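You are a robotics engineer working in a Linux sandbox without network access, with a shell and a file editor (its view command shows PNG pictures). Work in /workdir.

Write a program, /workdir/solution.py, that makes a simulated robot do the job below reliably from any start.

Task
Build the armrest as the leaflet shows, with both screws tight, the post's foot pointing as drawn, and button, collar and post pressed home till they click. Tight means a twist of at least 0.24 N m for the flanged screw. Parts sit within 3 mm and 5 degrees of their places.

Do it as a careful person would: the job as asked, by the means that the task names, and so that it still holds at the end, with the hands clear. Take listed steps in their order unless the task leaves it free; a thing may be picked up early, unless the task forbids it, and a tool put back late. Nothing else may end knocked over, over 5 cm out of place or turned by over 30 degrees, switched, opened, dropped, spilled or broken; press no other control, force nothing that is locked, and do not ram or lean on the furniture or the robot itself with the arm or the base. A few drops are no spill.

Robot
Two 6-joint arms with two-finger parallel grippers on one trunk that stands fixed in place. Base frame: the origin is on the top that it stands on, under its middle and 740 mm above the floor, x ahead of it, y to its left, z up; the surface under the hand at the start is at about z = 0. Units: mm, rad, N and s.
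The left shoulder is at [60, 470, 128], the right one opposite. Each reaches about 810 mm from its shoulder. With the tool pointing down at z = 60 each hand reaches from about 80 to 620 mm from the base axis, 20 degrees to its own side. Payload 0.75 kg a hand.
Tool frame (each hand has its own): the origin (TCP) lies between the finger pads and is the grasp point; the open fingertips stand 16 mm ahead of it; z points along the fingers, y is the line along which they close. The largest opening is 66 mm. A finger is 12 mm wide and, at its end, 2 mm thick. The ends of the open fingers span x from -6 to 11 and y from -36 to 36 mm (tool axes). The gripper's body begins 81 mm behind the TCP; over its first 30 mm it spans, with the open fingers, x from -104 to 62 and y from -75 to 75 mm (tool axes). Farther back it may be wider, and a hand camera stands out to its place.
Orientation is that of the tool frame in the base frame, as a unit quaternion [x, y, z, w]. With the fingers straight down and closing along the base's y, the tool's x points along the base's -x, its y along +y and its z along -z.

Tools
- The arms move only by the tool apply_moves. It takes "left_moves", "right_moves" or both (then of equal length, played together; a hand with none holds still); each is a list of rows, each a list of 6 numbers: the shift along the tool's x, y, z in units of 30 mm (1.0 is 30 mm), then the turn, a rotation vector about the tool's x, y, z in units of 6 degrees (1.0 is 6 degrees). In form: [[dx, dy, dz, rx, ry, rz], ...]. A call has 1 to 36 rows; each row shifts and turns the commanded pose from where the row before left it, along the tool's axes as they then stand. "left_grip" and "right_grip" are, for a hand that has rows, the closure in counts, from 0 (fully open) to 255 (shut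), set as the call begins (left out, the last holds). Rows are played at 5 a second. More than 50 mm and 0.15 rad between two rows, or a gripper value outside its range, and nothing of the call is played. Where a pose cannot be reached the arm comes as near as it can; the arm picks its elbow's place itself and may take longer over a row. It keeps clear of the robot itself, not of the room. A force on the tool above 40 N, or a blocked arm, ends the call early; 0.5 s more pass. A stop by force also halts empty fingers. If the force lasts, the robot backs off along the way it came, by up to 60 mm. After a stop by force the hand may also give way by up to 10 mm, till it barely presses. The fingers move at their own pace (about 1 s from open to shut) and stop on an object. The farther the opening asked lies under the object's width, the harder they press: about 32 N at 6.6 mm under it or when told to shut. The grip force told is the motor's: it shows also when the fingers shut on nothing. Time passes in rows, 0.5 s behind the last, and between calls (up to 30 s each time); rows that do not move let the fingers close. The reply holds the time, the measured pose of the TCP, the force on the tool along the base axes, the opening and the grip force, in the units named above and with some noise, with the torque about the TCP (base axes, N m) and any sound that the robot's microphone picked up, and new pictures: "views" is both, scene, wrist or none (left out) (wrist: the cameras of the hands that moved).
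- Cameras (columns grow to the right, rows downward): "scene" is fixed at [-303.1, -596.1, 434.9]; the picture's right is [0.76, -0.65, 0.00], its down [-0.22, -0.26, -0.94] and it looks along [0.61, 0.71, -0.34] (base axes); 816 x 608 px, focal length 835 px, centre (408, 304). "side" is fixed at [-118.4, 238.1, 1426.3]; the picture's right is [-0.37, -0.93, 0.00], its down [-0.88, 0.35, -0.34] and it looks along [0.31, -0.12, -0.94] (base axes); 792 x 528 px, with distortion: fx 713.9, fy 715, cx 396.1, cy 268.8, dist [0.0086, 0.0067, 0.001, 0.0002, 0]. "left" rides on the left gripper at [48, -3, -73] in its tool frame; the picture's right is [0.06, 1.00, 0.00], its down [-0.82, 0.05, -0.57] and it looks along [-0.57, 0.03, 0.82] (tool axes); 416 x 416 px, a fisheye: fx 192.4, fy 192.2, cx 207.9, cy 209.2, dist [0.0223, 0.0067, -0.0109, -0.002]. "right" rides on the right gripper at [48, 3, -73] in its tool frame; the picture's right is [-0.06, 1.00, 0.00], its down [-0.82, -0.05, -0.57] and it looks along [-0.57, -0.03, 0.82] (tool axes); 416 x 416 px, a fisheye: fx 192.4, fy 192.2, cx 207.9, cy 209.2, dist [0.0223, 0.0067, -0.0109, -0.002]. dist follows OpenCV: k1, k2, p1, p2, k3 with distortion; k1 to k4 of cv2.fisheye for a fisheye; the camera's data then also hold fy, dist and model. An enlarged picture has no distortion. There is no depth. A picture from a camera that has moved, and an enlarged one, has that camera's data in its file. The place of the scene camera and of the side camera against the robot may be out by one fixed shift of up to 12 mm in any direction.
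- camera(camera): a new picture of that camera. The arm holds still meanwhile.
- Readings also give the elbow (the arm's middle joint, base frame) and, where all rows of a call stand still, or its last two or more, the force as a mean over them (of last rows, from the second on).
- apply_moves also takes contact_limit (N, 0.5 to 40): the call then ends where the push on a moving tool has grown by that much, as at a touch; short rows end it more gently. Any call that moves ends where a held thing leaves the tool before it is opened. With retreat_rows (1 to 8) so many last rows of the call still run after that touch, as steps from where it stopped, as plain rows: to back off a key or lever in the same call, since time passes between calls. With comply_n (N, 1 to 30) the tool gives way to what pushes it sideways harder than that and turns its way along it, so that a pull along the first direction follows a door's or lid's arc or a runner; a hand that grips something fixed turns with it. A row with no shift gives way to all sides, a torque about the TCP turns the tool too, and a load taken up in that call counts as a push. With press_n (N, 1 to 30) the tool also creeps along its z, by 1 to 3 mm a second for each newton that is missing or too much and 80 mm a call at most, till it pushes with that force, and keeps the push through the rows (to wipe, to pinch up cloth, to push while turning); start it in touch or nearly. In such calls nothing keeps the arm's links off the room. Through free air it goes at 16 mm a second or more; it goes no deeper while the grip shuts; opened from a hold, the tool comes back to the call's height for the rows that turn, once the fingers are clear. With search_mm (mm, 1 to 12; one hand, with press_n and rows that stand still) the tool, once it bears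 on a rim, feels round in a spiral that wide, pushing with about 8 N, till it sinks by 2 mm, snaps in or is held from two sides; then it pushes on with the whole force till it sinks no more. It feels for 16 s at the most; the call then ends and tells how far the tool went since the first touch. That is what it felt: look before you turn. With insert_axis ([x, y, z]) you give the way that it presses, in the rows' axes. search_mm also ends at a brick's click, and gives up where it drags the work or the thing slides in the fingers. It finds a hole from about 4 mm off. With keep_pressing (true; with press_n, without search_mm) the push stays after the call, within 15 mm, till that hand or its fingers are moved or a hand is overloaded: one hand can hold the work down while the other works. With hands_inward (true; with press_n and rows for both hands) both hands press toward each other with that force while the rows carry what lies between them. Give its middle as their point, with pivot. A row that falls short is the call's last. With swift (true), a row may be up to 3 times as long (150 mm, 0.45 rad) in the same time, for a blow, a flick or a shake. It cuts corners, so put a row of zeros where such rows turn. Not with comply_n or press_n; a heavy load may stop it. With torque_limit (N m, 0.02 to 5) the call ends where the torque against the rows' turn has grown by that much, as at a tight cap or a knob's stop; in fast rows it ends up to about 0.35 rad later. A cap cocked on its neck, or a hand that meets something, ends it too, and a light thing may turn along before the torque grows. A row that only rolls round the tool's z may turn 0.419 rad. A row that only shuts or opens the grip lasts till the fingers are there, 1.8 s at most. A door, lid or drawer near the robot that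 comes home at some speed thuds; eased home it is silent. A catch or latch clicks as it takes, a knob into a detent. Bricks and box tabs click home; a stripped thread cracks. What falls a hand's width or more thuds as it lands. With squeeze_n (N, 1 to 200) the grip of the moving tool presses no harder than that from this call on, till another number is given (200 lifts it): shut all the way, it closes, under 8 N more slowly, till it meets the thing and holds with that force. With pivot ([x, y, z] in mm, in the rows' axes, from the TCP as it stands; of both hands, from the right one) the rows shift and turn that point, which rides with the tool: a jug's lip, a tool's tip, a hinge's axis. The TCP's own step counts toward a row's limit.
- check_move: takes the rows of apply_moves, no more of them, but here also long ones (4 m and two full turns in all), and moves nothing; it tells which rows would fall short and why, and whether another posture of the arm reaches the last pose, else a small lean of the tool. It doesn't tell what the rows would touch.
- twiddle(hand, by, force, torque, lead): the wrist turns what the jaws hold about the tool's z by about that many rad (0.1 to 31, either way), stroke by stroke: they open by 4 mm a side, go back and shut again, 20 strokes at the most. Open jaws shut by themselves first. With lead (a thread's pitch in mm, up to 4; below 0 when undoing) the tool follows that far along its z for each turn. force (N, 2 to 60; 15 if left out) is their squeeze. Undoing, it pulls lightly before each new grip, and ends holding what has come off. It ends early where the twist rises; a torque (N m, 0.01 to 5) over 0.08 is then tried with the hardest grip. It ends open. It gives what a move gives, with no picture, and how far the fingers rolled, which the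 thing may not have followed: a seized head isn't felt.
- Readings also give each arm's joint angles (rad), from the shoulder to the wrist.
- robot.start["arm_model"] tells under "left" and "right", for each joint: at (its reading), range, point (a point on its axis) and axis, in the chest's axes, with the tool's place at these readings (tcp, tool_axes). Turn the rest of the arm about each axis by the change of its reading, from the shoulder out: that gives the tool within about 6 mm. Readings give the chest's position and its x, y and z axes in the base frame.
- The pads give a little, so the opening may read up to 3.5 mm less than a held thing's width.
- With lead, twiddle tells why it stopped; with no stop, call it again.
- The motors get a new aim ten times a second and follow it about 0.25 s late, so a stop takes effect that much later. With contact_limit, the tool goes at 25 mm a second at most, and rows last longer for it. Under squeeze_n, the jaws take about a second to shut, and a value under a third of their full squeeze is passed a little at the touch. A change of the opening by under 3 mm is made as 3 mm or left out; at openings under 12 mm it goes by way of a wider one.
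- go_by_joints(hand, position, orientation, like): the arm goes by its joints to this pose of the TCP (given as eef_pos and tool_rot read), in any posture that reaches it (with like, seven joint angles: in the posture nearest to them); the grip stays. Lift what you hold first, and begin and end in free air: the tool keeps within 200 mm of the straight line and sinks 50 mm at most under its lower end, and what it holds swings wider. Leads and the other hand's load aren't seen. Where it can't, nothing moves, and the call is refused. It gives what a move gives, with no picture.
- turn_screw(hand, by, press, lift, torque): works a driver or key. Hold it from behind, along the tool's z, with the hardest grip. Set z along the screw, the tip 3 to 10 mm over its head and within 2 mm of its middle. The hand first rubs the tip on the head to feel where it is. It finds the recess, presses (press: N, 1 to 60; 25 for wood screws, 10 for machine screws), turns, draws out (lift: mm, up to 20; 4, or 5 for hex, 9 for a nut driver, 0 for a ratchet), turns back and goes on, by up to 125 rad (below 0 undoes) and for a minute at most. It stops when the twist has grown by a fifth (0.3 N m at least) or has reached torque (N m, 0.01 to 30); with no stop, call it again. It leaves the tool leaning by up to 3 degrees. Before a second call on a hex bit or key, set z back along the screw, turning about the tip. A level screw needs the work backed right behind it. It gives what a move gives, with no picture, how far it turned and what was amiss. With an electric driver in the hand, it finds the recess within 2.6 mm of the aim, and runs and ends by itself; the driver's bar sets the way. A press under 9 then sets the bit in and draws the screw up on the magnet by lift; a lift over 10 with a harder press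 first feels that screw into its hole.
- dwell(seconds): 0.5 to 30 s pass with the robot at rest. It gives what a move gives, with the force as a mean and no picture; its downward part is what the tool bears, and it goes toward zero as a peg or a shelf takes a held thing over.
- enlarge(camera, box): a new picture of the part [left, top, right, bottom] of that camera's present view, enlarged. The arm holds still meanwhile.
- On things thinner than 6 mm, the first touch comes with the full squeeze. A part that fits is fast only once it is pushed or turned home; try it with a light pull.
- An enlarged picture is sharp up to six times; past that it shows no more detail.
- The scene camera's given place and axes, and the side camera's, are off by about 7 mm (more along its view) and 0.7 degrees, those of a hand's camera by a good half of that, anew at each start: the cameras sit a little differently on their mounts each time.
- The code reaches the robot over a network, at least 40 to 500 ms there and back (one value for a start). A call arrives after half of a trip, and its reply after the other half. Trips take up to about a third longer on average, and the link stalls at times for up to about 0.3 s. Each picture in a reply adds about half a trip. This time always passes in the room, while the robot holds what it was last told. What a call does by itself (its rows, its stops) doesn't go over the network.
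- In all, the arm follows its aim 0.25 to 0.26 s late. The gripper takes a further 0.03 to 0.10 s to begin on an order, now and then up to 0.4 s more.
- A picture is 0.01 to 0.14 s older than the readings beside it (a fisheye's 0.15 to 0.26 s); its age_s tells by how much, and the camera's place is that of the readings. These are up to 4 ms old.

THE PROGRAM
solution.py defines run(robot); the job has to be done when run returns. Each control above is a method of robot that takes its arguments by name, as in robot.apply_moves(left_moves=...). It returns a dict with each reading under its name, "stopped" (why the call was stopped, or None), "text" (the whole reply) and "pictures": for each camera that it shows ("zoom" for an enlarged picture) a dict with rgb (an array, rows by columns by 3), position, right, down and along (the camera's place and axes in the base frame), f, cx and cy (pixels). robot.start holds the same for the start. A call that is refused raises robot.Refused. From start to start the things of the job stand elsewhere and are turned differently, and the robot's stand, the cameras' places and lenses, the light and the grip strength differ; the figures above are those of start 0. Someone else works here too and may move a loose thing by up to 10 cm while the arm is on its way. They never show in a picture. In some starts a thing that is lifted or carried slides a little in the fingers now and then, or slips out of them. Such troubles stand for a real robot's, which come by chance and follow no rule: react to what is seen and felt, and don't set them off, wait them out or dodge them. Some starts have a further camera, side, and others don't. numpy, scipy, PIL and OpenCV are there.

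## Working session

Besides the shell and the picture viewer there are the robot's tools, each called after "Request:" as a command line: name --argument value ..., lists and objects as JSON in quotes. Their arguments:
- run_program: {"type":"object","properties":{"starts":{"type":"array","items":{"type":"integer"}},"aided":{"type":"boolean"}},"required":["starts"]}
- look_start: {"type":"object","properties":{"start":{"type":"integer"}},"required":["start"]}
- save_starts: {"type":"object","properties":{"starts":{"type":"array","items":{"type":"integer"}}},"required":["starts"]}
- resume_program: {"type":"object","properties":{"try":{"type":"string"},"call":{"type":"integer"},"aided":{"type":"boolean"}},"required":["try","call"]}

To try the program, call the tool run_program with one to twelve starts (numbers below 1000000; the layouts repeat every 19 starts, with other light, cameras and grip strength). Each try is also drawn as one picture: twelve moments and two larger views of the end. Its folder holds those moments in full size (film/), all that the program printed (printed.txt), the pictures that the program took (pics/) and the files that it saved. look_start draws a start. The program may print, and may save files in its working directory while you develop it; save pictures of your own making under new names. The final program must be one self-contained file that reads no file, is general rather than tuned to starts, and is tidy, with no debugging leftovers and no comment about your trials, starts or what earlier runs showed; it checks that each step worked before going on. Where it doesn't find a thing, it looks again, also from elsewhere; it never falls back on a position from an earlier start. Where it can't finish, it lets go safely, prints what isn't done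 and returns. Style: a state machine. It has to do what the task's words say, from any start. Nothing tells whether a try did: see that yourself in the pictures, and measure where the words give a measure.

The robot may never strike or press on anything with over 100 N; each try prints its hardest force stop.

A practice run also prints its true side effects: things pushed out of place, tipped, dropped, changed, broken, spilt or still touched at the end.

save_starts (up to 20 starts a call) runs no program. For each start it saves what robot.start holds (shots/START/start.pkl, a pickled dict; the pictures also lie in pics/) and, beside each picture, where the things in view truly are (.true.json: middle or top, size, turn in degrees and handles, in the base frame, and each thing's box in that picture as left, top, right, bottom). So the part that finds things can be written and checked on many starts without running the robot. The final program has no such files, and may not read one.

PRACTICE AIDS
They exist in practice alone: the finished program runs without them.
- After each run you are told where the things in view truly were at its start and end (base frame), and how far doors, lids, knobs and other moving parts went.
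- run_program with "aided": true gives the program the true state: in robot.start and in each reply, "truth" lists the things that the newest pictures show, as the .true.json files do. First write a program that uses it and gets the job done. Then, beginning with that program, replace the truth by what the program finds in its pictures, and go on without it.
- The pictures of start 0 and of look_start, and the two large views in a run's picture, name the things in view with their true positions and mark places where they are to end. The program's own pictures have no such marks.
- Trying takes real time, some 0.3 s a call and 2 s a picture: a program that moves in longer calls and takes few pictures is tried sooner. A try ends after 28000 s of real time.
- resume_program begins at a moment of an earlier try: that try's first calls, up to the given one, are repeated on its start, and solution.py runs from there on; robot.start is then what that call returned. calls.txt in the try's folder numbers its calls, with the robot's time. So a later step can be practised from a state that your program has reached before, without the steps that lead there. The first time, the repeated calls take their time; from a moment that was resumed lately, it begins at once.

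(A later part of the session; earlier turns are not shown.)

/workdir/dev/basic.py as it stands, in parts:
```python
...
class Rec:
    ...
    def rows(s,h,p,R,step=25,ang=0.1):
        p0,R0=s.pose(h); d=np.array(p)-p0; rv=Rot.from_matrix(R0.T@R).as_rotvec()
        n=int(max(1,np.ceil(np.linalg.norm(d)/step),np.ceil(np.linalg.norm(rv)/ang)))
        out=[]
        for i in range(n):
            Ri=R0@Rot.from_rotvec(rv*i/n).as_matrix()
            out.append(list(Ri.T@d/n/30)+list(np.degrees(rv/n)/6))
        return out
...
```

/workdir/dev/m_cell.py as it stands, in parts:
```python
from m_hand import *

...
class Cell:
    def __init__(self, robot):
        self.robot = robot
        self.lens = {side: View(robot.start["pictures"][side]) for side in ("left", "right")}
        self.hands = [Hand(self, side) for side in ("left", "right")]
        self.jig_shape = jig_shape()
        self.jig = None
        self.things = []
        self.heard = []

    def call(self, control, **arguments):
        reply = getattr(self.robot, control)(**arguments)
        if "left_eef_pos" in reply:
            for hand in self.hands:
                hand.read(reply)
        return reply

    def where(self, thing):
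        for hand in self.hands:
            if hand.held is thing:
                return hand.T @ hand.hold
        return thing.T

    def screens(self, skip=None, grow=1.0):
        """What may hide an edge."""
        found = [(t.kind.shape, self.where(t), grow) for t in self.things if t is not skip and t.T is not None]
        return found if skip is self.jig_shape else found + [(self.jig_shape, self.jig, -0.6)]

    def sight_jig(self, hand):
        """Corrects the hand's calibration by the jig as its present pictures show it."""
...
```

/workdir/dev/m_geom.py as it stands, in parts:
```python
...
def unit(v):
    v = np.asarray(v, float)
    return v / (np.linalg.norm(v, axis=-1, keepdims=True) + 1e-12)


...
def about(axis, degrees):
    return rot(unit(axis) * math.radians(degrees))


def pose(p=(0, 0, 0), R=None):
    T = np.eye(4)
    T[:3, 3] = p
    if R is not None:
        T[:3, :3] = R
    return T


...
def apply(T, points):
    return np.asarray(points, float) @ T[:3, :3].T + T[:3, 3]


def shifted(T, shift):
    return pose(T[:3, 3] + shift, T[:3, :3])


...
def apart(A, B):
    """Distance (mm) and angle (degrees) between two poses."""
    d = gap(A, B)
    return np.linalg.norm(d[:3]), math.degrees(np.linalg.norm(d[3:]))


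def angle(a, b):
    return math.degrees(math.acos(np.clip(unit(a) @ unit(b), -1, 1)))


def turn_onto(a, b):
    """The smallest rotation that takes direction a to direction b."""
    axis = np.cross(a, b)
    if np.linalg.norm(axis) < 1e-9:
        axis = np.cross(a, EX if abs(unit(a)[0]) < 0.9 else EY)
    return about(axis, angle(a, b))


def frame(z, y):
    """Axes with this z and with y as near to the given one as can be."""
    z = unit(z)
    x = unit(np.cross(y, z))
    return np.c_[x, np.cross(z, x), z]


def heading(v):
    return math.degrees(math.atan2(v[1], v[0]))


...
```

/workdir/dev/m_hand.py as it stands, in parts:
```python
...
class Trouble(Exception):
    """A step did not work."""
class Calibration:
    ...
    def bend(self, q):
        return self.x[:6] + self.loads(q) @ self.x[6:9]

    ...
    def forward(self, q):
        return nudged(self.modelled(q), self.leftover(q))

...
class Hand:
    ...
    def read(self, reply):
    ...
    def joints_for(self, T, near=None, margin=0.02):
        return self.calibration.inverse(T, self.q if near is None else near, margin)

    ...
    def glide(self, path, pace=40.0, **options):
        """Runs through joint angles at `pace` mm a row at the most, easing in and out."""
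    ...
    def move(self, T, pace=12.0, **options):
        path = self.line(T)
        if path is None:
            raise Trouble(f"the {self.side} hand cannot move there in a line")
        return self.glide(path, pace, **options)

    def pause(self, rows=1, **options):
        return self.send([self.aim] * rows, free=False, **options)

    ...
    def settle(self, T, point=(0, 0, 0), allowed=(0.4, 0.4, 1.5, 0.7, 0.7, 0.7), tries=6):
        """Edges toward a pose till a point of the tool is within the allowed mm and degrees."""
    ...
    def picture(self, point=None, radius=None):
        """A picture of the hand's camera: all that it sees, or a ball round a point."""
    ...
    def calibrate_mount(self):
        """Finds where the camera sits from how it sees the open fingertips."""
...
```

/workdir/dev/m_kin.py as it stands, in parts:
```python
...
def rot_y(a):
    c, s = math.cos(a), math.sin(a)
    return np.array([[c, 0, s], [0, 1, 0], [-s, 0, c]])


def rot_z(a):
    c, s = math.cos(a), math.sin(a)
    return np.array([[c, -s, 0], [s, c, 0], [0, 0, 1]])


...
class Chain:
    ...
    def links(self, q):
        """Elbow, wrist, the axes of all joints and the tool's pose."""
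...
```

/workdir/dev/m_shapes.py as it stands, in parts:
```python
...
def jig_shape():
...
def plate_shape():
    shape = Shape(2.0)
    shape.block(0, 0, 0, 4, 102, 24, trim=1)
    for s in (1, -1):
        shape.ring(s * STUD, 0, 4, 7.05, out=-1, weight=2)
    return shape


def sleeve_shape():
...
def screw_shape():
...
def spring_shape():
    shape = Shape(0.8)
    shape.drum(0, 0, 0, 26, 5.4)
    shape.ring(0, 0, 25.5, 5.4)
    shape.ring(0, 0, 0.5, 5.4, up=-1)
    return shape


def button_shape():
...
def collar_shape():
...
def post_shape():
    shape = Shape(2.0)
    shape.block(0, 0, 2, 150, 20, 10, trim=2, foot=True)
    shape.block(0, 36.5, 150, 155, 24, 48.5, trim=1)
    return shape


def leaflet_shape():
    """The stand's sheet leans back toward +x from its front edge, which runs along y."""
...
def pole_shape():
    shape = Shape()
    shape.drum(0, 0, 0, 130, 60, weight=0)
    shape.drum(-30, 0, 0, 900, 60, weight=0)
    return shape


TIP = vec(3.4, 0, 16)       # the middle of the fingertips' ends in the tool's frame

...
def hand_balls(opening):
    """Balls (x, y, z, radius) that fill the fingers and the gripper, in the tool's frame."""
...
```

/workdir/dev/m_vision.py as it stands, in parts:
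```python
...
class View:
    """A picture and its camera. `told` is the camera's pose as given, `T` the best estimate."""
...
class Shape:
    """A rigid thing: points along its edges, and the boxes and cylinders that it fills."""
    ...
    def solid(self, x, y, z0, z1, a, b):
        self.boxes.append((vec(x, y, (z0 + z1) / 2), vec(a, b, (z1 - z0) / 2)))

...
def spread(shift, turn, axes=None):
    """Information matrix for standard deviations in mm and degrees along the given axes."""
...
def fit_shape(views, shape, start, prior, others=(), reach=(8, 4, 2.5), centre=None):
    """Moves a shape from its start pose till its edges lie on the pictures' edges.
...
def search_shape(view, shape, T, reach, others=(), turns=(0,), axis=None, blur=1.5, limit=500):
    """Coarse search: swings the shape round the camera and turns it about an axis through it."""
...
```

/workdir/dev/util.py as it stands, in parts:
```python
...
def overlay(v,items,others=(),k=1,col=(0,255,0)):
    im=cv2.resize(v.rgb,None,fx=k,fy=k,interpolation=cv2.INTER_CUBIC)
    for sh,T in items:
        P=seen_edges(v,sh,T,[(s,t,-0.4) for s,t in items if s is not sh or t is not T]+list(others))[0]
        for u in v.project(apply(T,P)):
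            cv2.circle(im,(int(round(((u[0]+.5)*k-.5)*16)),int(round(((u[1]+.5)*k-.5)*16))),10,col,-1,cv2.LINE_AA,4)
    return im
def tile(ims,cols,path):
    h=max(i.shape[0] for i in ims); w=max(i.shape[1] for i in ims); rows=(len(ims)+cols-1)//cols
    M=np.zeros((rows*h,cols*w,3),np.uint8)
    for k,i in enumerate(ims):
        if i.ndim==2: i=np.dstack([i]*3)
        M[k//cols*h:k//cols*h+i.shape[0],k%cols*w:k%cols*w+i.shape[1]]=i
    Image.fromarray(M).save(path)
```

View /workdir/tmp/m1.png

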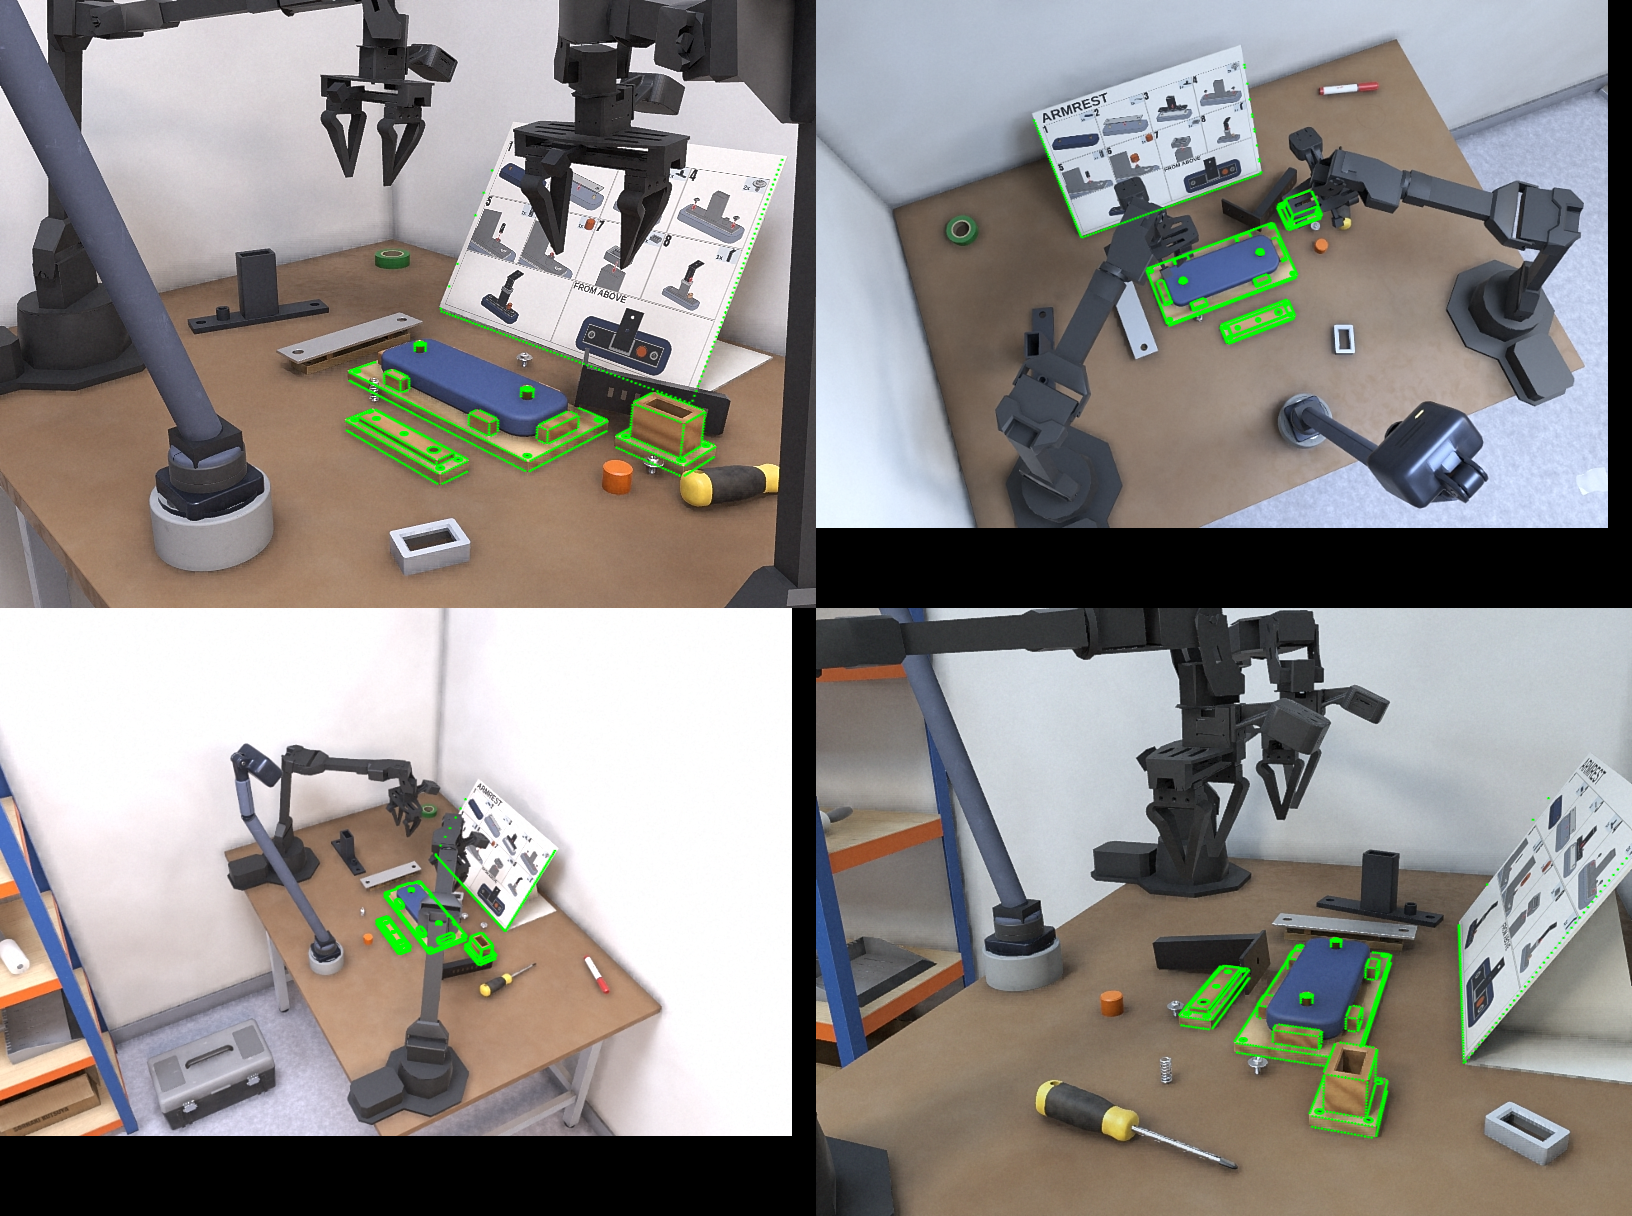

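```bash
cd /workdir/dev; cat > m_parts.py <<'E'
from m_shapes import *


# ---------------------------------------------------------------------------
# The parts: how each can be held, and how it can rest on the bench
# ---------------------------------------------------------------------------
class Grasp:
    """The tool's pose in a part's frame, with the width that the fingers close on."""

    def __init__(self, point, axes, width, bite, tilt, cost):
        self.point, self.width, self.tilt, self.cost = vec(*point), width, tilt, cost
        self.tool = pose(self.point - axes @ (TIP - bite * EZ), axes)


def pinches(point, width, bite, tilts, across=(EY, -EY), toward=-EZ, cost=0.0):
    """Grasps whose fingertips pass a point by `bite`, coming along `toward` or tilted from it."""
    return [Grasp(point, frame(about(y, tilt) @ toward, y), width, bite, tilt, cost) for y in across for tilt in tilts]


class Kind:
    def __init__(self, name, shape, grasps=(), rests=(), turns=1, reversible=False):
        self.name, self.shape, self.grasps, self.round = name, shape, grasps, turns > 2
        points = shape.rows[:, :3] if len(shape.rows) else np.zeros((1, 3))
        self.points = points[::len(points) // 120 + 1]
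        self.middle = (points.min(0) + points.max(0)) / 2
        self.radius = np.linalg.norm(points - self.middle, axis=1).max()
        self.twins = [pose(R=about(EZ, 360 * k / turns)) for k in range(turns)]
        if reversible:
            self.twins += [pose(2 * self.middle[2] * EZ, about(EX, 180)) @ twin for twin in self.twins]
        self.rests = []
        for R in rests:
            self.rests.append(pose(vec(*-(R @ self.middle)[:2], -(points @ R[2]).min()), R))


class Thing:
    def __init__(self, kind, T=None):
        self.kind, self.T = kind, T
        self.fitted = False         # whether it is part of the armrest by now

    @property
    def middle(self):
        return apply(self.T, self.kind.middle)


def tipped(*degrees, axis=EX):
    return [about(axis, d) for d in degrees]


STEEP = (0, 10, -10, 20, -20, 32, -32, 45, -45, 60, -60)
PLATE = Kind("plate", plate_shape(), pinches((0, 0, 2), 48, 3, STEEP[:7], (EY,)), tipped(0), 2, True)
SLEEVE = Kind("sleeve", sleeve_shape(), pinches((0, 0, 70), 31.2, 4, STEEP), tipped(0, 96, -96))
SCREW = Kind("screw", screw_shape(), pinches((0, 0, 12.6), 20, 4.5, STEEP + (80, -80, 100, -100, 120, -120, 145, -145, 180), (EY,)),
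             tipped(0, 58, 180, 142), 24)
SPRING = Kind("spring", spring_shape(), pinches((0, 0, 18), 11, 2.5, STEEP + (75, -75, 90, -90), (EY,)), tipped(0, 90), 24, True)
BUTTON = Kind("button", button_shape(), pinches((0, 0, 12), 27, 4, STEEP + (90, -90, 120, -120, 150, -150), (EY,)),
              tipped(0, 180, 90), 24)
COLLAR = Kind("collar", collar_shape(),
              pinches((0, 0, 9), 38.4, 4, STEEP + (90, -90, 120, -120, 150, -150), (EY,))
              + pinches((0, 0, 9), 58.4, 4, STEEP + (90, -90, 120, -120, 150, -150), (EX,), cost=2),
              tipped(0, 180, 90) + tipped(90, axis=EY), 2)
POST = Kind("post", post_shape(),
            [g for z in (80, 100) for side in (EX, -EX) for g in pinches((0, 0, z), 20, 6, STEEP[:9], toward=side)],
            tipped(88.5, -88.5, axis=EY) + tipped(90, 180))
LEAFLET = Kind("leaflet", leaflet_shape())
POLE = Kind("pole", pole_shape())
E
cat > m_plan.py <<'E'
from m_hand import *
from m_parts import *


# ---------------------------------------------------------------------------
# Planning: clearance, routes, and stances for taking and leaving parts
# ---------------------------------------------------------------------------
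class Room:
    """The solids that one arm has to keep clear of."""

    def __init__(self, placed, balls=()):
        solids = []
        for shape, T in placed:
            solids += [(apply(T, middle), T[:3, :3], half, False) for middle, half in shape.boxes]
            solids += [(apply(T, (x, y, (z0 + z1) / 2)), T[:3, :3], vec(r, r, (z1 - z0) / 2), True) for x, y, r, z0, z1 in shape.drums]
        solids += [(ball[:3], np.eye(3), np.full(3, ball[3]), True) for ball in balls]
        self.middles, self.axes, self.halves, self.drums = (np.array(column) for column in zip(*solids))

    def distances(self, points, chosen):
        local = np.abs((points[None] - self.middles[chosen, None]) @ self.axes[chosen])
        drums = self.drums[chosen]
        local[drums, :, 0] = np.hypot(local[drums, :, 0], local[drums, :, 1])
        local[drums, :, 1] = 0
        out = local - self.halves[chosen, None]
        return np.linalg.norm(np.maximum(out, 0), axis=2) + np.minimum(out.max(2), 0)

    def clearance(self, balls, far=60.0):
        """The least distance of any of the balls from any solid, up to `far`."""
        middle = balls[:, :3].mean(0)
        extent = (np.linalg.norm(balls[:, :3] - middle, axis=1) + balls[:, 3]).max()
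        near = np.flatnonzero(self.distances(middle[None], slice(None))[:, 0] < extent + far)
        return min(far, (self.distances(balls[:, :3], near) - balls[:, 3]).min()) if len(near) else far


def placed_balls(T, balls):
    return np.c_[apply(T, balls[:, :3]), balls[:, 3]]


def arm_balls(hand, q):
    """Balls along the upper arm and the forearm."""
    q = q + hand.calibration.bend(q)
    elbow, wrist = hand.chain.links(q)[:2]
    shoulder = hand.chain.shoulder
    corner = shoulder + 300 * (rot_z(q[0]) @ rot_y(q[1]))[:, 2]
    centres = np.r_[np.linspace(shoulder, corner, 6), np.linspace(elbow, wrist, 7)]
    return np.c_[centres + hand.calibration.x[9:12], np.full(len(centres), 28.0)]


class Stance:
    """One hand at one grasp of a part in one place: joints there, backed off, and lifted."""
    BACK = 42.0

    def __init__(self, hand, grasp, place, joints, opening, cost):
        self.hand, self.grasp, self.place, self.opening, self.cost = hand, grasp, place, opening, cost
        self.q, self.backed, self.lifted = joints
        self.T = place @ grasp.tool


class Planner:
    POSTURE = vec(0, 0.3, 1.3, 0, 1.5, 0)

    def __init__(self, cell, hand, thing=None):
        """Plans for this hand, with the thing it is about to move left out of the room."""
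        self.cell, self.hand, self.thing = cell, hand, thing
        placed = [(t.kind.shape, t.T) for t in cell.things if t.T is not None and t is not thing and t is not hand.held]
        self.solids = placed + [(cell.jig_shape, cell.jig), (cell.wall_shape, cell.jig)]
        self.room = Room(self.solids)

    def joints(self, T, near=None):
        """Joint angles for a pose in the usual posture, well off the arm's limits."""
        hand = self.hand
        reach = T[:3, 3] - hand.chain.hand * T[:3, 2] - hand.chain.shoulder
        if np.linalg.norm(reach) > 640 or math.hypot(*reach[:2]) < 120 or math.hypot(*(T[:3, 3] - hand.chain.shoulder)[:2]) < 170:
            return None
        q = hand.joints_for(T, self.POSTURE if near is None else near, 0.12)
        if q is None or q[4] < 0.3 or abs(q[3]) > 2.3 or self.stretch(q) > 599:
            return None
        return q

    def stretch(self, q):
        return np.linalg.norm(self.hand.chain.links(q + self.hand.calibration.bend(q))[1] - self.hand.chain.shoulder)

    def stance(self, grasp, place, lift=30.0, plays=(7, 5, 3.5), bench=0.8):
        """The stance for this grasp and place if the hand has room for it, else None."""
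        T = place @ grasp.tool
        if T[2, 2] > 0.1 or (place[2, 3] < 60 and abs(T[2, 1]) > 0.5):
            return None
        joints = []
        for goal in (T, T @ pose(-Stance.BACK * EZ), shifted(T, lift * EZ)):
            joints.append(self.joints(goal, joints[0] if joints else None))
            if joints[-1] is None or np.abs(joints[-1] - joints[0]).max() > 1.0:
                return None
        if self.room.clearance(arm_balls(self.hand, joints[0])) < 5:
            return None
        own = Room([(self.thing.kind.shape, place)]) if self.thing else None
        for play in plays:
            opening = min(Hand.OPEN, round(grasp.width + 2 * play))
            balls = hand_balls(opening)
            margins = np.interp(balls[:, 2], (-80, -20, 16), (7, 3, 1))
            balls = np.c_[balls[:, :3], balls[:, 3] + margins]
            swept = np.vstack([placed_balls(T @ pose(-back * EZ), balls) for back in (0, 12, 28)])
            low = placed_balls(T, hand_balls(opening))
            if (low[:, 2] - low[:, 3] - 2 * (margins - 1)).min() < bench:
                return None
            room = self.room.clearance(swept, 10)
            if room > 0 and (own is None or own.clearance(swept, 10) > 0):
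                stretch = max(self.stretch(q) for q in joints)
                cost = (grasp.cost + (angle(T[:3, 2], -EZ) / 25) ** 2 + (max(0, stretch - 560) / 25) ** 2 + (plays[0] - play) / 2
                        + 1.5 * max(0, 1 - room / 8) + max(0, abs(joints[0][5]) - 2.2) + 2 * max(0, 0.7 - joints[0][4]))
                return Stance(self.hand, grasp, place, joints, opening, cost)
        return None

    def stances(self, grasps, places, **options):
        """The cheapest stance for each of the grasps that has one."""
        found = {}
        for grasp in grasps:
            options_here = [s for s in (self.stance(grasp, place, **options) for place in places) if s]
            if options_here:
                found[grasp] = min(options_here, key=lambda s: s.cost)
        return found

    # -- routes ------------------------------------------------------------
    def margin(self, q, balls, room):
        """Clearance of the hand, its load and the arm; the bench counts half."""
        moved = placed_balls(self.hand.calibration.forward(q), balls)
        return min(room.clearance(moved, 35), room.clearance(arm_balls(self.hand, q), 35) + 10, (moved[:, 2] - moved[:, 3]).min() / 2)

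    def raised(self, q, height):
        """The same pose higher up, drawn in toward the shoulder where the reach asks for it."""
        T = self.hand.calibration.forward(q)
        inward = unit((self.hand.chain.shoulder - T[:3, 3]) * (1, 1, 0))
        for pull in (0, 0.25, 0.5, 0.8):
            found = self.joints(shifted(T, height * (EZ + pull * inward)), q)
            if found is not None and np.abs(found - q).max() < 1.2:
                return found
        return None

    def route(self, goal, opening):
        """Joint angles along a roomy way to the goal, or None."""
        hand, start = self.hand, self.hand.q
        balls = hand_balls(int(round(opening)))
        if hand.held:
            balls = np.r_[balls, np.c_[apply(hand.hold, hand.held.kind.points), np.ones(len(hand.held.kind.points))]]
        other = self.cell.other(hand)
        room = Room(self.solids + ([(self.thing.kind.shape, self.thing.T)] if self.thing and self.thing is not hand.held else []),
                    np.r_[arm_balls(other, other.q), placed_balls(other.T, hand_balls(66)[-21:])] + (0, 0, 0, 15))
        least = min(8, self.margin(start, balls, room) - 1.5, self.margin(goal, balls, room) - 1.5)
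        legs = {}

        def leg(a, b):
            key = a.tobytes() + b.tobytes()
            if key not in legs:
                length = max(apart(hand.chain.forward(a), hand.chain.forward(b))[0], 200 * np.abs(b - a).max())
                path = np.linspace(a, b, int(length / 14) + 2)[1:]
                cost = length
                for q in path:
                    margin = self.margin(q, balls, room)
                    cost += length / len(path) * 12 * max(0, 1 - margin / 32) ** 2 if margin > least else math.inf
                    if cost == math.inf:
                        break
                legs[key] = (cost, list(path))
            return legs[key]

        def ends(q):
            return [[]] + [[up] for up in (self.raised(q, height) for height in (45, 100, 170)) if up is not None]

        firsts, lasts, best = ends(start), ends(goal), (math.inf, None)
        detours = [[]] + [[self.POSTURE * (0, 1, 1, 1, 1, 0) + (start + goal) / 2 * (1, 0, 0, 0, 0, 1) - (0, back, 0, 0, -back, 0)]
                          for back in (0.1, 0.35, 0.6)]
        for detour in detours:
            for first in firsts:
                for last in lasts:
                    points = [start] + first + detour + last + [goal]
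                    cost, path = 25.0 * len(points), []
                    for a, b in zip(points, points[1:]):
                        if cost < best[0]:
                            cost, path = cost + leg(a, b)[0], path + leg(a, b)[1]
                    best = min(best, (cost, path), key=lambda option: option[0])
            if best[1] is not None:
                break
        return best[1]
E
python3 - <<'E'
s=open('m_shapes.py').read()
s=s.replace('''TIP = vec''','''def wall_shape():
    """The walls of the corner that the bench stands in, in the jig's frame."""
    shape = Shape()
    shape.solid(0, 712, 0, 2000, 2000, 100)
    shape.solid(490, 0, 0, 2000, 100, 2000)
    return shape


TIP = vec''')
open('m_shapes.py','w').write(s)
s=open('m_cell.py').read()
s=s.replace("from m_hand import *","from m_plan import *")
s=s.replace("self.jig_shape = jig_shape()","self.jig_shape, self.wall_shape = jig_shape(), wall_shape()")
s=s.replace("    def where(self","    def other(self, hand):\n        return self.hands[1 - self.hands.index(hand)]\n\n    def where(self")
open('m_cell.py','w').write(s)
E
cd ..; python3 - <<'E'
import sys; sys.path.insert(0,'/workdir/dev')
from util import *
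import json
for s in (0,1,3,4,5,9,14,16):
    T=json.load(open(f'shots/{s}/pics/000_scene.true.json'))['things']
    print(s,[t for t in T if t['name']=='arm post'])
E
head -20 runs/007_start9/calls.txt
```

```text
0 [{'name': 'arm post', 'centre': [483.0, -111.0, 24.0], 'size': [48.0, 97.0, 155.0], 'yaw': 1.0, 'tilt': 83, 'foot_top_z': [-19.0, 66.0], 'box': [574, 348, 731, 435]}]
1 [{'name': 'arm post', 'centre': [519.0, 18.0, 39.0], 'size': [48.0, 97.0, 155.0], 'yaw': 96.0, 'tilt': 100, 'foot_top_z': [0.0, 78.0], 'box': [480, 342, 569, 382]}]
3 [{'name': 'arm post', 'centre': [235.0, 43.0, 30.0], 'size': [48.0, 97.0, 155.0], 'yaw': -180.0, 'tilt': 82, 'foot_top_z': [-5.0, 65.0], 'box': [336, 322, 455, 387]}]
4 [{'name': 'arm post', 'centre': [383.0, -106.0, 28.0], 'size': [48.0, 97.0, 155.0], 'yaw': 65.0, 'tilt': 84, 'foot_top_z': [-4.0, 60.0], 'box': [677, 371, 786, 471]}]
5 [{'name': 'arm post', 'centre': [530.0, -230.0, 22.0], 'size': [48.0, 97.0, 155.0], 'yaw': 90.0, 'tilt': 88, 'foot_top_z': [-4.0, 48.0], 'box': [523, 366, 634, 511]}]
9 [{'name': 'arm post', 'centre': [403.0, -144.0, 22.0], 'size': [48.0, 97.0, 155.0], 'yaw': -82.0, 'tilt': 88, 'foot_top_z': [-4.0, 48.0], 'box': [537, 363, 685, 473]}]
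14 [{'name': 'arm post', 'centre': [345.0, -182.0, 22.0], 'size': [48.0, 97.0, 155.0], 'yaw': -10.0, 'tilt': 88, 'foot_top_z': [-4.0, 48.0], 'box': [219, 420, 410, 591]}]
16 [{'name': 'arm post', 'centre': [433.0, 23.0, 29.0], 'size': [48.0, 97.0, 155.0], 'yaw': 15.0, 'tilt': 88, 'foot_top_z': [-4.0, 63.0], 'box': [500, 344, 624, 439]}]
1 2.2 s apply_moves
2 3.8 s apply_moves
3 4.6 s apply_moves
4 4.6 s enlarge
5 4.8 s camera
6 5.0 s enlarge
7 7.6 s apply_moves
8 8.4 s apply_moves
9 8.5 s enlarge
10 8.7 s camera
11 8.8 s enlarge
12 12.7 s apply_moves
13 13.5 s apply_moves
14 13.5 s camera
15 13.7 s enlarge
16 16.6 s apply_moves
17 17.3 s apply_moves
18 17.4 s camera
19 17.5 s enlarge
20 18.4 s apply_moves
```

```bash
cd /workdir/dev; cat > m_skill.py <<'E'
from m_cell import *


# ---------------------------------------------------------------------------
# Handling: going places, looking closely, taking a part and setting it in
# ---------------------------------------------------------------------------
def nearest_twin(kind, T, wanted):
    """The pose that looks the same as T and is turned least from the wanted one."""
    best = min((T @ twin for twin in kind.twins), key=lambda option: apart(option, wanted)[1])
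    if kind.round:
        best[:3, :3] = turn_onto(wanted[:3, 2], best[:3, 2]) @ wanted[:3, :3]
    return best


class Handler(Cell):
    PARKED = {"left": pose((340, 380, 250), about(EZ, -20) @ DOWN), "right": pose((300, -430, 250), about(EZ, 20) @ DOWN)}

    def park(self, hand):
        if apart(hand.T, self.PARKED[hand.side])[0] > 40:
            self.drive(hand, hand.joints_for(self.PARKED[hand.side], Planner.POSTURE))

    def drive(self, hand, goal, opening=None, thing=None):
        path = Planner(self, hand, thing).route(goal, max(hand.opening, opening or 0))
        if path is None:
            raise Trouble(f"no free way for the {hand.side} hand")
        if hand.glide(path, 28 if hand.held else 42, opening=opening)["stopped"]:
            raise Trouble(f"the {hand.side} hand was stopped on its way")

    def travel(self, hand, goal, opening=None, thing=None):
        self.park(self.other(hand))
        self.drive(hand, goal, opening, thing)

    def look(self, hand, *spots):
        """A wide picture and close ones of (point, radius); the jig in them corrects the hand."""
        hand.pause()
        hand.picture()
        for point, radius in spots:
            hand.picture(point, radius)
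        return self.sight_jig(hand)

    def match(self, hand, thing, start, prior, reach=25, turns=(0,), axis=None):
        """Fits a thing to the hand's present pictures, from a pose that may be a little off."""
        shape, others = thing.kind.shape, self.screens(thing)
        views = sorted(hand.views, key=lambda v: v.f)[-2:]
        views = views[-1:] if thing.kind.radius < 40 else views
        starts = [start, search_shape(views[-1], shape, start, reach, others, turns, axis, blur=2.5)[1]]
        fits = [fit_shape(views, shape, T, prior, others, (10, 6, 3, 2), start) for T in starts]
        return max(fits, key=lambda f: f.share - 0.2 * f.rms)

    def inspect(self, hand, thing):
        """Measures a loose thing from where the hand stands."""
        self.look(hand, (thing.middle, thing.kind.radius + 16))
        fit = self.match(hand, thing, thing.T, spread((8, 8, 2.5), (1.5, 1.5, 8)), 70, (0,) if thing.kind.round else (-6, -3, 0, 3, 6), EZ)
        self.note("inspect", hand, thing, fit)
        if fit.share < 0.35:
            raise Trouble(f"the {thing.kind.name} is not where it was")
        thing.T = fit.T

    def measure_hold(self, hand):
        """Measures how the part sits in the fingers, from the present pictures."""
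        T = hand.T
        fit = self.match(hand, hand.held, T @ hand.hold, spread((2, 0.8, 2.5), (2, 5, 2), T[:3, :3]))
        self.note("hold", hand, hand.held, fit)
        if fit.share > 0.35:
            hand.hold = inv(T) @ fit.T
        return fit

    def pick(self, thing, stance):
        hand, grasp = stance.hand, stance.grasp
        self.travel(hand, stance.backed, stance.opening, thing)
        self.inspect(hand, thing)
        place = nearest_twin(thing.kind, thing.T, stance.place)
        T = place @ grasp.tool
        hand.move(T @ pose(-16 * EZ))
        hand.settle(T @ pose(-16 * EZ), TIP, (1.2, 1.2, 4, 2, 2, 2))
        hand.move(T, 6)
        hand.settle(T, TIP, (0.9, 0.9, 1.2, 1.5, 1.5, 1.5), 4)
        self.note("at grasp", hand, gap(hand.T @ pose(TIP), T @ pose(TIP)))
        hold = inv(hand.T) @ place
        hand.pause(opening=0)
        hand.pause()
        self.note("closed", hand, hand.opening, hand.squeeze, grasp.width)
        if abs(hand.opening - grasp.width + 1.5) > 4:
            raise Trouble(f"the fingers did not close on the {thing.kind.name}")
        hand.held, hand.hold = thing, shifted(hold, -apply(hold, grasp.point)[1] * EY)
        hand.move(shifted(hand.T, 28 * EZ), 8)

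    def release(self, hand, opening):
        thing = hand.held
        thing.T = hand.T @ hand.hold
        hand.pause(opening=opening)
        hand.held = hand.hold = None
        hand.move(hand.T @ pose(-Stance.BACK * EZ), 10)

    def direct_plan(self, thing, places, lift, grasps=None):
        """The best pair of stances that takes a thing from where it is to one of the places."""
        plans = []
        for hand in self.hands:
            planner = Planner(self, hand, thing)
            leaves = planner.stances(grasps or thing.kind.grasps, places, lift=lift, plays=(4, 2.5))
            takes = planner.stances(leaves, [thing.T @ twin for twin in thing.kind.twins])
            plans += [(take, leaves[grasp]) for grasp, take in takes.items()]
        return min(plans, key=lambda plan: plan[0].cost + 1.5 * plan[1].cost, default=None)

    def hover(self, stance, height, spots):
        """Brings the held part over its place, as the hand's camera sees both."""
        hand = stance.hand
        self.travel(hand, stance.lifted)
        hand.move(shifted(stance.place, height * EZ) @ inv(hand.hold), 6)
        self.look(hand, *spots)
        return self.measure_hold(hand)

    def tool_for(self, hand, place):
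        """The tool's pose that puts the held part at a place."""
        return nearest_twin(hand.held.kind, place, hand.T @ hand.hold) @ inv(hand.hold)

    def note(self, *things):
        pass
E
cat > aid.py <<'E'
from m_skill import *
import pickle, os, copy
from util import overlay, tile
np.set_printoptions(linewidth=200,suppress=True,precision=2)
DEG=vec(1,1,1,57.3,57.3,57.3)
def tr(robot,name): return [t for t in robot.start['truth'] if t['name']==name]
class Rec:
    """dev wrapper: logs every call"""
    def __init__(s,robot,n=0):
        s.r=robot; s.log=[('start',{},robot.start)]; s.Refused=robot.Refused; s.start=robot.start; s.n=n; s.time=0; s.last=robot.start
    def __getattr__(s,name):
        def f(**k):
            r=getattr(s.r,name)(**k); s.log.append((name,k,r)); s.n+=1
            if 'time_s' in r: s.time=r['time_s']; s.last=r
            if r.get('stopped') or name not in('apply_moves','camera','enlarge') or any(x in k for x in('press_n','torque_limit')) or 'sound' in r['text'].lower():
                lines=[l for l in r['text'].split('\n') if not l.startswith(('left_','right_','chest','time_s'))]
                print(f'  [{s.n} {name}]',r.get('stopped'),' | '.join(lines)[:420])
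            return r
        return f
    def save(s): pickle.dump(s.log,open('log.pkl','wb'))
class Dev:
    shots=0
    def note(s,tag,hand=None,*a):
        head=f'{s.robot.n} {s.robot.time:.0f}s {tag} {hand.side[0] if hand else ""}'
        if a and isinstance(a[-1],Fit):
            thing,f=a; s.shots+=1
            print(head,thing.kind.name,'share %.2f n %d rms %.2f'%(f.share,f.count,f.rms),'moved',gap(f.T,s.where(thing))*DEG,'p',f.p,f'#{s.shots}')
            V=sorted(hand.views,key=lambda v:v.f)
            items=[(thing.kind.shape,f.T)]+[(sh,T) for sh,T,g in s.screens(thing)]
            tile([overlay(v,items) for v in V],len(V),f'n{s.shots:03d}_{tag}.png')
        else: print(head,*[np.round(x,2) if isinstance(x,(np.ndarray,float)) else x for x in a])
    def checkpoint(s,tag=''):
        r=s.robot; s.robot=None
        pickle.dump(s,open(f'ck_{r.n}.pkl','wb')); s.robot=r; print('checkpoint',r.n,tag)
class DevHandler(Dev,Handler): pass
def restore(robot,path):
    c=pickle.load(open(path,'rb')); c.robot=Rec(robot,int(path.split('_')[-1][:-4])); return c
NAMES={'backing plate':PLATE,'arm sleeve':SLEEVE,'button spring':SPRING,'flanged screw':SCREW,'height button':BUTTON,'guide collar':COLLAR,'arm post':POST}
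def driver_kind():
    s=Shape(); s.solid(-52,0,0,32,50,17); s.solid(50,0,0,18,52,5); return Kind('driver',s)
def things_from_truth(truth,post=None):
    out=[Thing(POLE,np.eye(4))]
    for t in truth:
        c=vec(*t['centre']); R=about(EZ,t['yaw'])
        if t['name']=='leaflet': out.append(Thing(LEAFLET,pose((c[0],c[1],0),about(EZ,t['yaw']+90))@pose((-96.5,0,0))))
        elif t['name']=='cross screwdriver': out.append(Thing(driver_kind(),pose((c[0],c[1],0),R)))
        elif t['name']=='arm post':
            R=about(EZ,post[0])@about(EY,post[1]); out.append(Thing(POST,pose(c-R@POST.middle,R)))
        elif t['name'] in NAMES: out.append(Thing(NAMES[t['name']],pose((c[0],c[1],t['foot_top_z'][0]),R)))
    return out
def warm_up(c):
    L,R=c.hands
    def goq(h,T):
        q=h.joints_for(T); return h.glide(list(np.linspace(h.q,q,13)[1:]))
    goq(L,c.PARKED['left'])
    for h,sg in ((R,-1),(L,1)):
        for i,(dx,dy,z,yaw,tilt) in enumerate(((-40,110,200,20,0),(-150,150,190,-30,10),(-60,90,150,80,10))):
            T=pose(apply(c.jig,(dx,sg*dy,z))); hd=heading(T[:3,3]-h.chain.shoulder)
            T[:3,:3]=about(about(EZ,hd)@EY,-tilt)@about(EZ,-sg*yaw)@DOWN
            if h.joints_for(T) is None: continue
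            goq(h,T)
            if i==0: h.pause(); f=h.calibrate_mount(); print('mount',round(f.share,2),gap(f.T,np.eye(4))*DEG)
            f=c.look(h,(apply(c.jig,(-30,sg*30,10)),150)); print('jig',round(f.share,2))
        if h is R: c.park(R)
E
cd ..; cat > tmp/t12.py <<'E'
import sys; sys.path.insert(0,'/workdir/dev')
from aid import *
from util import *
# find post pose convention by overlay on scene/side
ims=[]
for s,cam in((0,'side'),(9,'scene'),(14,'side')):
    st=pickle.load(open(f'shots/{s}/start.pkl','rb')); T=json.load(open(f'shots/{s}/pics/000_{cam}.true.json'))['things']
    pad=[t for t in T if t['name']=='arm pad'][0]['centre']; po=[t for t in T if t['name']=='arm post'][0]
    v=View(st['pictures'][cam]); J=pose((pad[0],pad[1],0)); sh=jig_shape()
    sc,T=search_shape(v,sh,J,30,turns=(-1,0,1)); f=fit_shape([v],sh,T,spread(12,0.7),reach=(4,3,2)); v.T=J@inv(f.T)@v.T
    res=[]
    for side in (88.5,-88.5):
        for yaw in range(0,360,8):
            R=about(EZ,yaw)@about(EY,side); T=pose(vec(*po['centre'])-R@POST.middle,R)
            sc,T2=search_shape(v,POST.shape,T,4); res.append((round(sc,3),yaw,side,T2))
    res.sort(key=lambda r:-r[0]); print(s,po['yaw'],[r[:3] for r in res[:3]])
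    ims.append(overlay(v,[(POST.shape,res[0][3])]))
tile(ims,2,'tmp/m1.png')
E
python3 tmp/t12.py
```

```text
0 1.0 [(0.226, 304, -88.5), (0.18, 312, -88.5), (0.172, 128, 88.5)]
9 -82.0 [(0.324, 280, -88.5), (0.209, 272, 88.5), (0.167, 272, -88.5)]
14 -10.0 [(0.225, 352, 88.5), (0.223, 344, 88.5), (0.212, 352, -88.5)]
```

```bash
cd /workdir; cat > solution.py <<'E'
import sys; sys.path.insert(0,'/workdir/dev')
from aid import *
def put(c,thing,target,lift,entry,release,spots,grasps=None):
    plan=c.direct_plan(thing,[shifted(target,release*EZ)@t for t in thing.kind.twins],lift,grasps)
    take,leave=plan; h=take.hand
    print('plan',h.side,'tilt',take.grasp.tilt,take.cost,leave.cost,take.opening)
    c.pick(thing,take)
    h.pause(); h.picture(); h.picture(apply(h.T@h.hold,thing.kind.middle),thing.kind.radius+10); c.measure_hold(h)
    c.hover(leave,entry+6-release,spots)
    T=c.tool_for(h,shifted(target,(entry+2)*EZ)); h.move(T,4)
    point=apply(h.hold,(0,0,0))
    e=h.settle(T,point,(0.6,0.6,2,0.8,0.8,0.4)); c.note('settled',h,e,gap(h.T@h.hold,T@h.hold)*DEG)
    return h,leave
def run(robot):
    b=Rec(robot); c=DevHandler(b); t0=time.time()
    try:
        p=tr(robot,'arm pad')[0]['centre']; c.jig=pose((p[0],p[1],0))
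        c.things=things_from_truth(robot.start['truth'],(304,-88.5) if p[1]==35 else (278,-88.5))
        get=lambda k:[t for t in c.things if t.kind is k]
        warm_up(c); c.checkpoint('warm')
        for kind,z,entry in((PLATE,38,12),(SLEEVE,42,8)):
            th=get(kind)[0]; target=c.jig@pose((0,0,z),about(EZ,-90))
            h,leave=put(c,th,target,30,entry,3 if kind is PLATE else 0,[(apply(c.jig,(0,0,45)),125)])
            T=c.tool_for(h,shifted(target,(2 if kind is PLATE else -1)*EZ)); h.move(T,3,free=False); h.pause()
            c.note('down',h,gap(h.T@h.hold,T@h.hold)*DEG,h.force)
            c.release(h,leave.opening); th.T=target; c.inspect(h,th); th.T=target
            c.checkpoint(kind.name)
        screws=sorted(get(SCREW),key=lambda t:t.T[1,3])
        th=screws[0]; target=c.jig@pose((0,-85,50))
        h,leave=put(c,th,target,30,0,0,[(apply(c.jig,(0,-40,45)),110),(apply(c.jig,(0,-85,58)),26)],SCREW.grasps[:1])
        c.checkpoint('screw over')
        T=c.tool_for(h,shifted(target,-3*EZ)); h.move(T,2,free=False); h.pause()
        c.note('down',h,gap(h.T@h.hold,T@h.hold)*DEG,h.force)
        c.look(h,(apply(c.jig,(0,-85,58)),26)); c.measure_hold(h); print(apply(inv(c.jig)@h.T@h.hold,(0,0,0)))
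        c.checkpoint('screw down')
        r=c.call('twiddle',hand=h.side,by=6,lead=1.0); print(r['text']); h.views=[]
        c.look(h,(apply(c.jig,(0,-85,58)),26)); c.measure_hold(h); print(apply(inv(c.jig)@h.T@h.hold,(0,0,0)))
    finally:
        print('real',time.time()-t0); b.save()
E
cat > dev/fake.py <<'E'
"""dry run of planning only"""
from aid import *
class FakeRobot:
    Refused=Exception
    def __init__(s,n):
        import json,glob
        s.start=pickle.load(open(f'/workdir/shots/{n}/start.pkl','rb')); seen={}
        for f in glob.glob(f'/workdir/shots/{n}/pics/*.true.json'):
            for t in json.load(open(f))['things']: seen[(t['name'],tuple(t['centre']))]=t
        s.start['truth']=list(seen.values())
E
cat > tmp/t13.py <<'E'
import sys; sys.path.insert(0,'/workdir/dev')
from fake import *
for n in (0,9):
    r=FakeRobot(n); c=Handler(r); p=tr(r,'arm pad')[0]['centre']; c.jig=pose((p[0],p[1],0))
    c.things=things_from_truth(r.start['truth'],(304,-88.5) if n==0 else (278,-88.5)); get=lambda k:[t for t in c.things if t.kind is k]
    for h in c.hands: h.q=h.joints_for(c.PARKED[h.side])
    screws=sorted(get(SCREW),key=lambda t:t.T[1,3])
    for th,target,lift,rel,gr in((get(PLATE)[0],pose((0,0,38),about(EZ,-90)),30,3,None),(get(SLEEVE)[0],pose((0,0,42),about(EZ,-90)),30,0,None),
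        (screws[0],pose((0,-85,50)),30,0,SCREW.grasps[:1]),(screws[1],pose((0,85,50)),30,0,SCREW.grasps[:1]),
        (get(SPRING)[0],pose((0,-53,50)),35,3,None),(get(BUTTON)[0],pose((0,-53,52)),40,0,None),(get(COLLAR)[0],pose((0,0,130),about(EZ,90)),30,0,None),
        (get(POST)[0],pose((0,0,90),about(EZ,-90)),70,0,None)):
        t=time.time(); target=c.jig@target
        plan=c.direct_plan(th,[shifted(target,rel*EZ)@t for t in th.kind.twins],lift,gr)
        if plan:
            a,b=plan; t1=time.time(); path=Planner(c,a.hand,th).route(a.backed,a.opening)
            print(n,th.kind.name,a.hand.side,a.grasp.tilt,round(a.cost,1),round(b.cost,1),a.opening,'t %.1f %.1f'%(t1-t,time.time()-t1),None if path is None else len(path))
        else: print(n,th.kind.name,None,round(time.time()-t,1))
        th.T=target if th.kind is not SCREW else shifted(target,-12*EZ)
E
python3 tmp/t13.py
```

```text
0 plate left 0 0.0 1.3 62 t 0.1 0.1 16
0 sleeve left 0 0.0 0.5 45 t 0.1 0.1 10
0 screw right 0 0.6 0.2 34 t 0.2 0.1 31
0 screw left 0 1.7 0.2 34 t 0.2 0.2 32
0 spring right 20 2.0 2.1 25 t 1.3 0.2 46
0 button right -10 0.2 0.4 41 t 1.6 0.1 23
0 collar right -20 0.6 1.2 52 t 0.2 0.1 28
0 post right -32 1.6 5.4 34 t 0.2 0.2 31
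9 plate left 0 1.1 1.3 62 t 0.1 0.1 16
9 sleeve left 0 0.0 0.3 45 t 0.1 0.1 10
9 screw right 0 0.0 1.0 34 t 0.2 0.1 26
9 screw left 0 0.0 0.2 34 t 0.1 0.1 23
9 spring left 10 0.7 2.8 25 t 1.3 0.2 40
9 button right -20 0.7 0.9 41 t 1.4 0.2 35
9 collar left 0 0.0 0.3 52 t 0.2 0.2 38
9 post None 0.1
```

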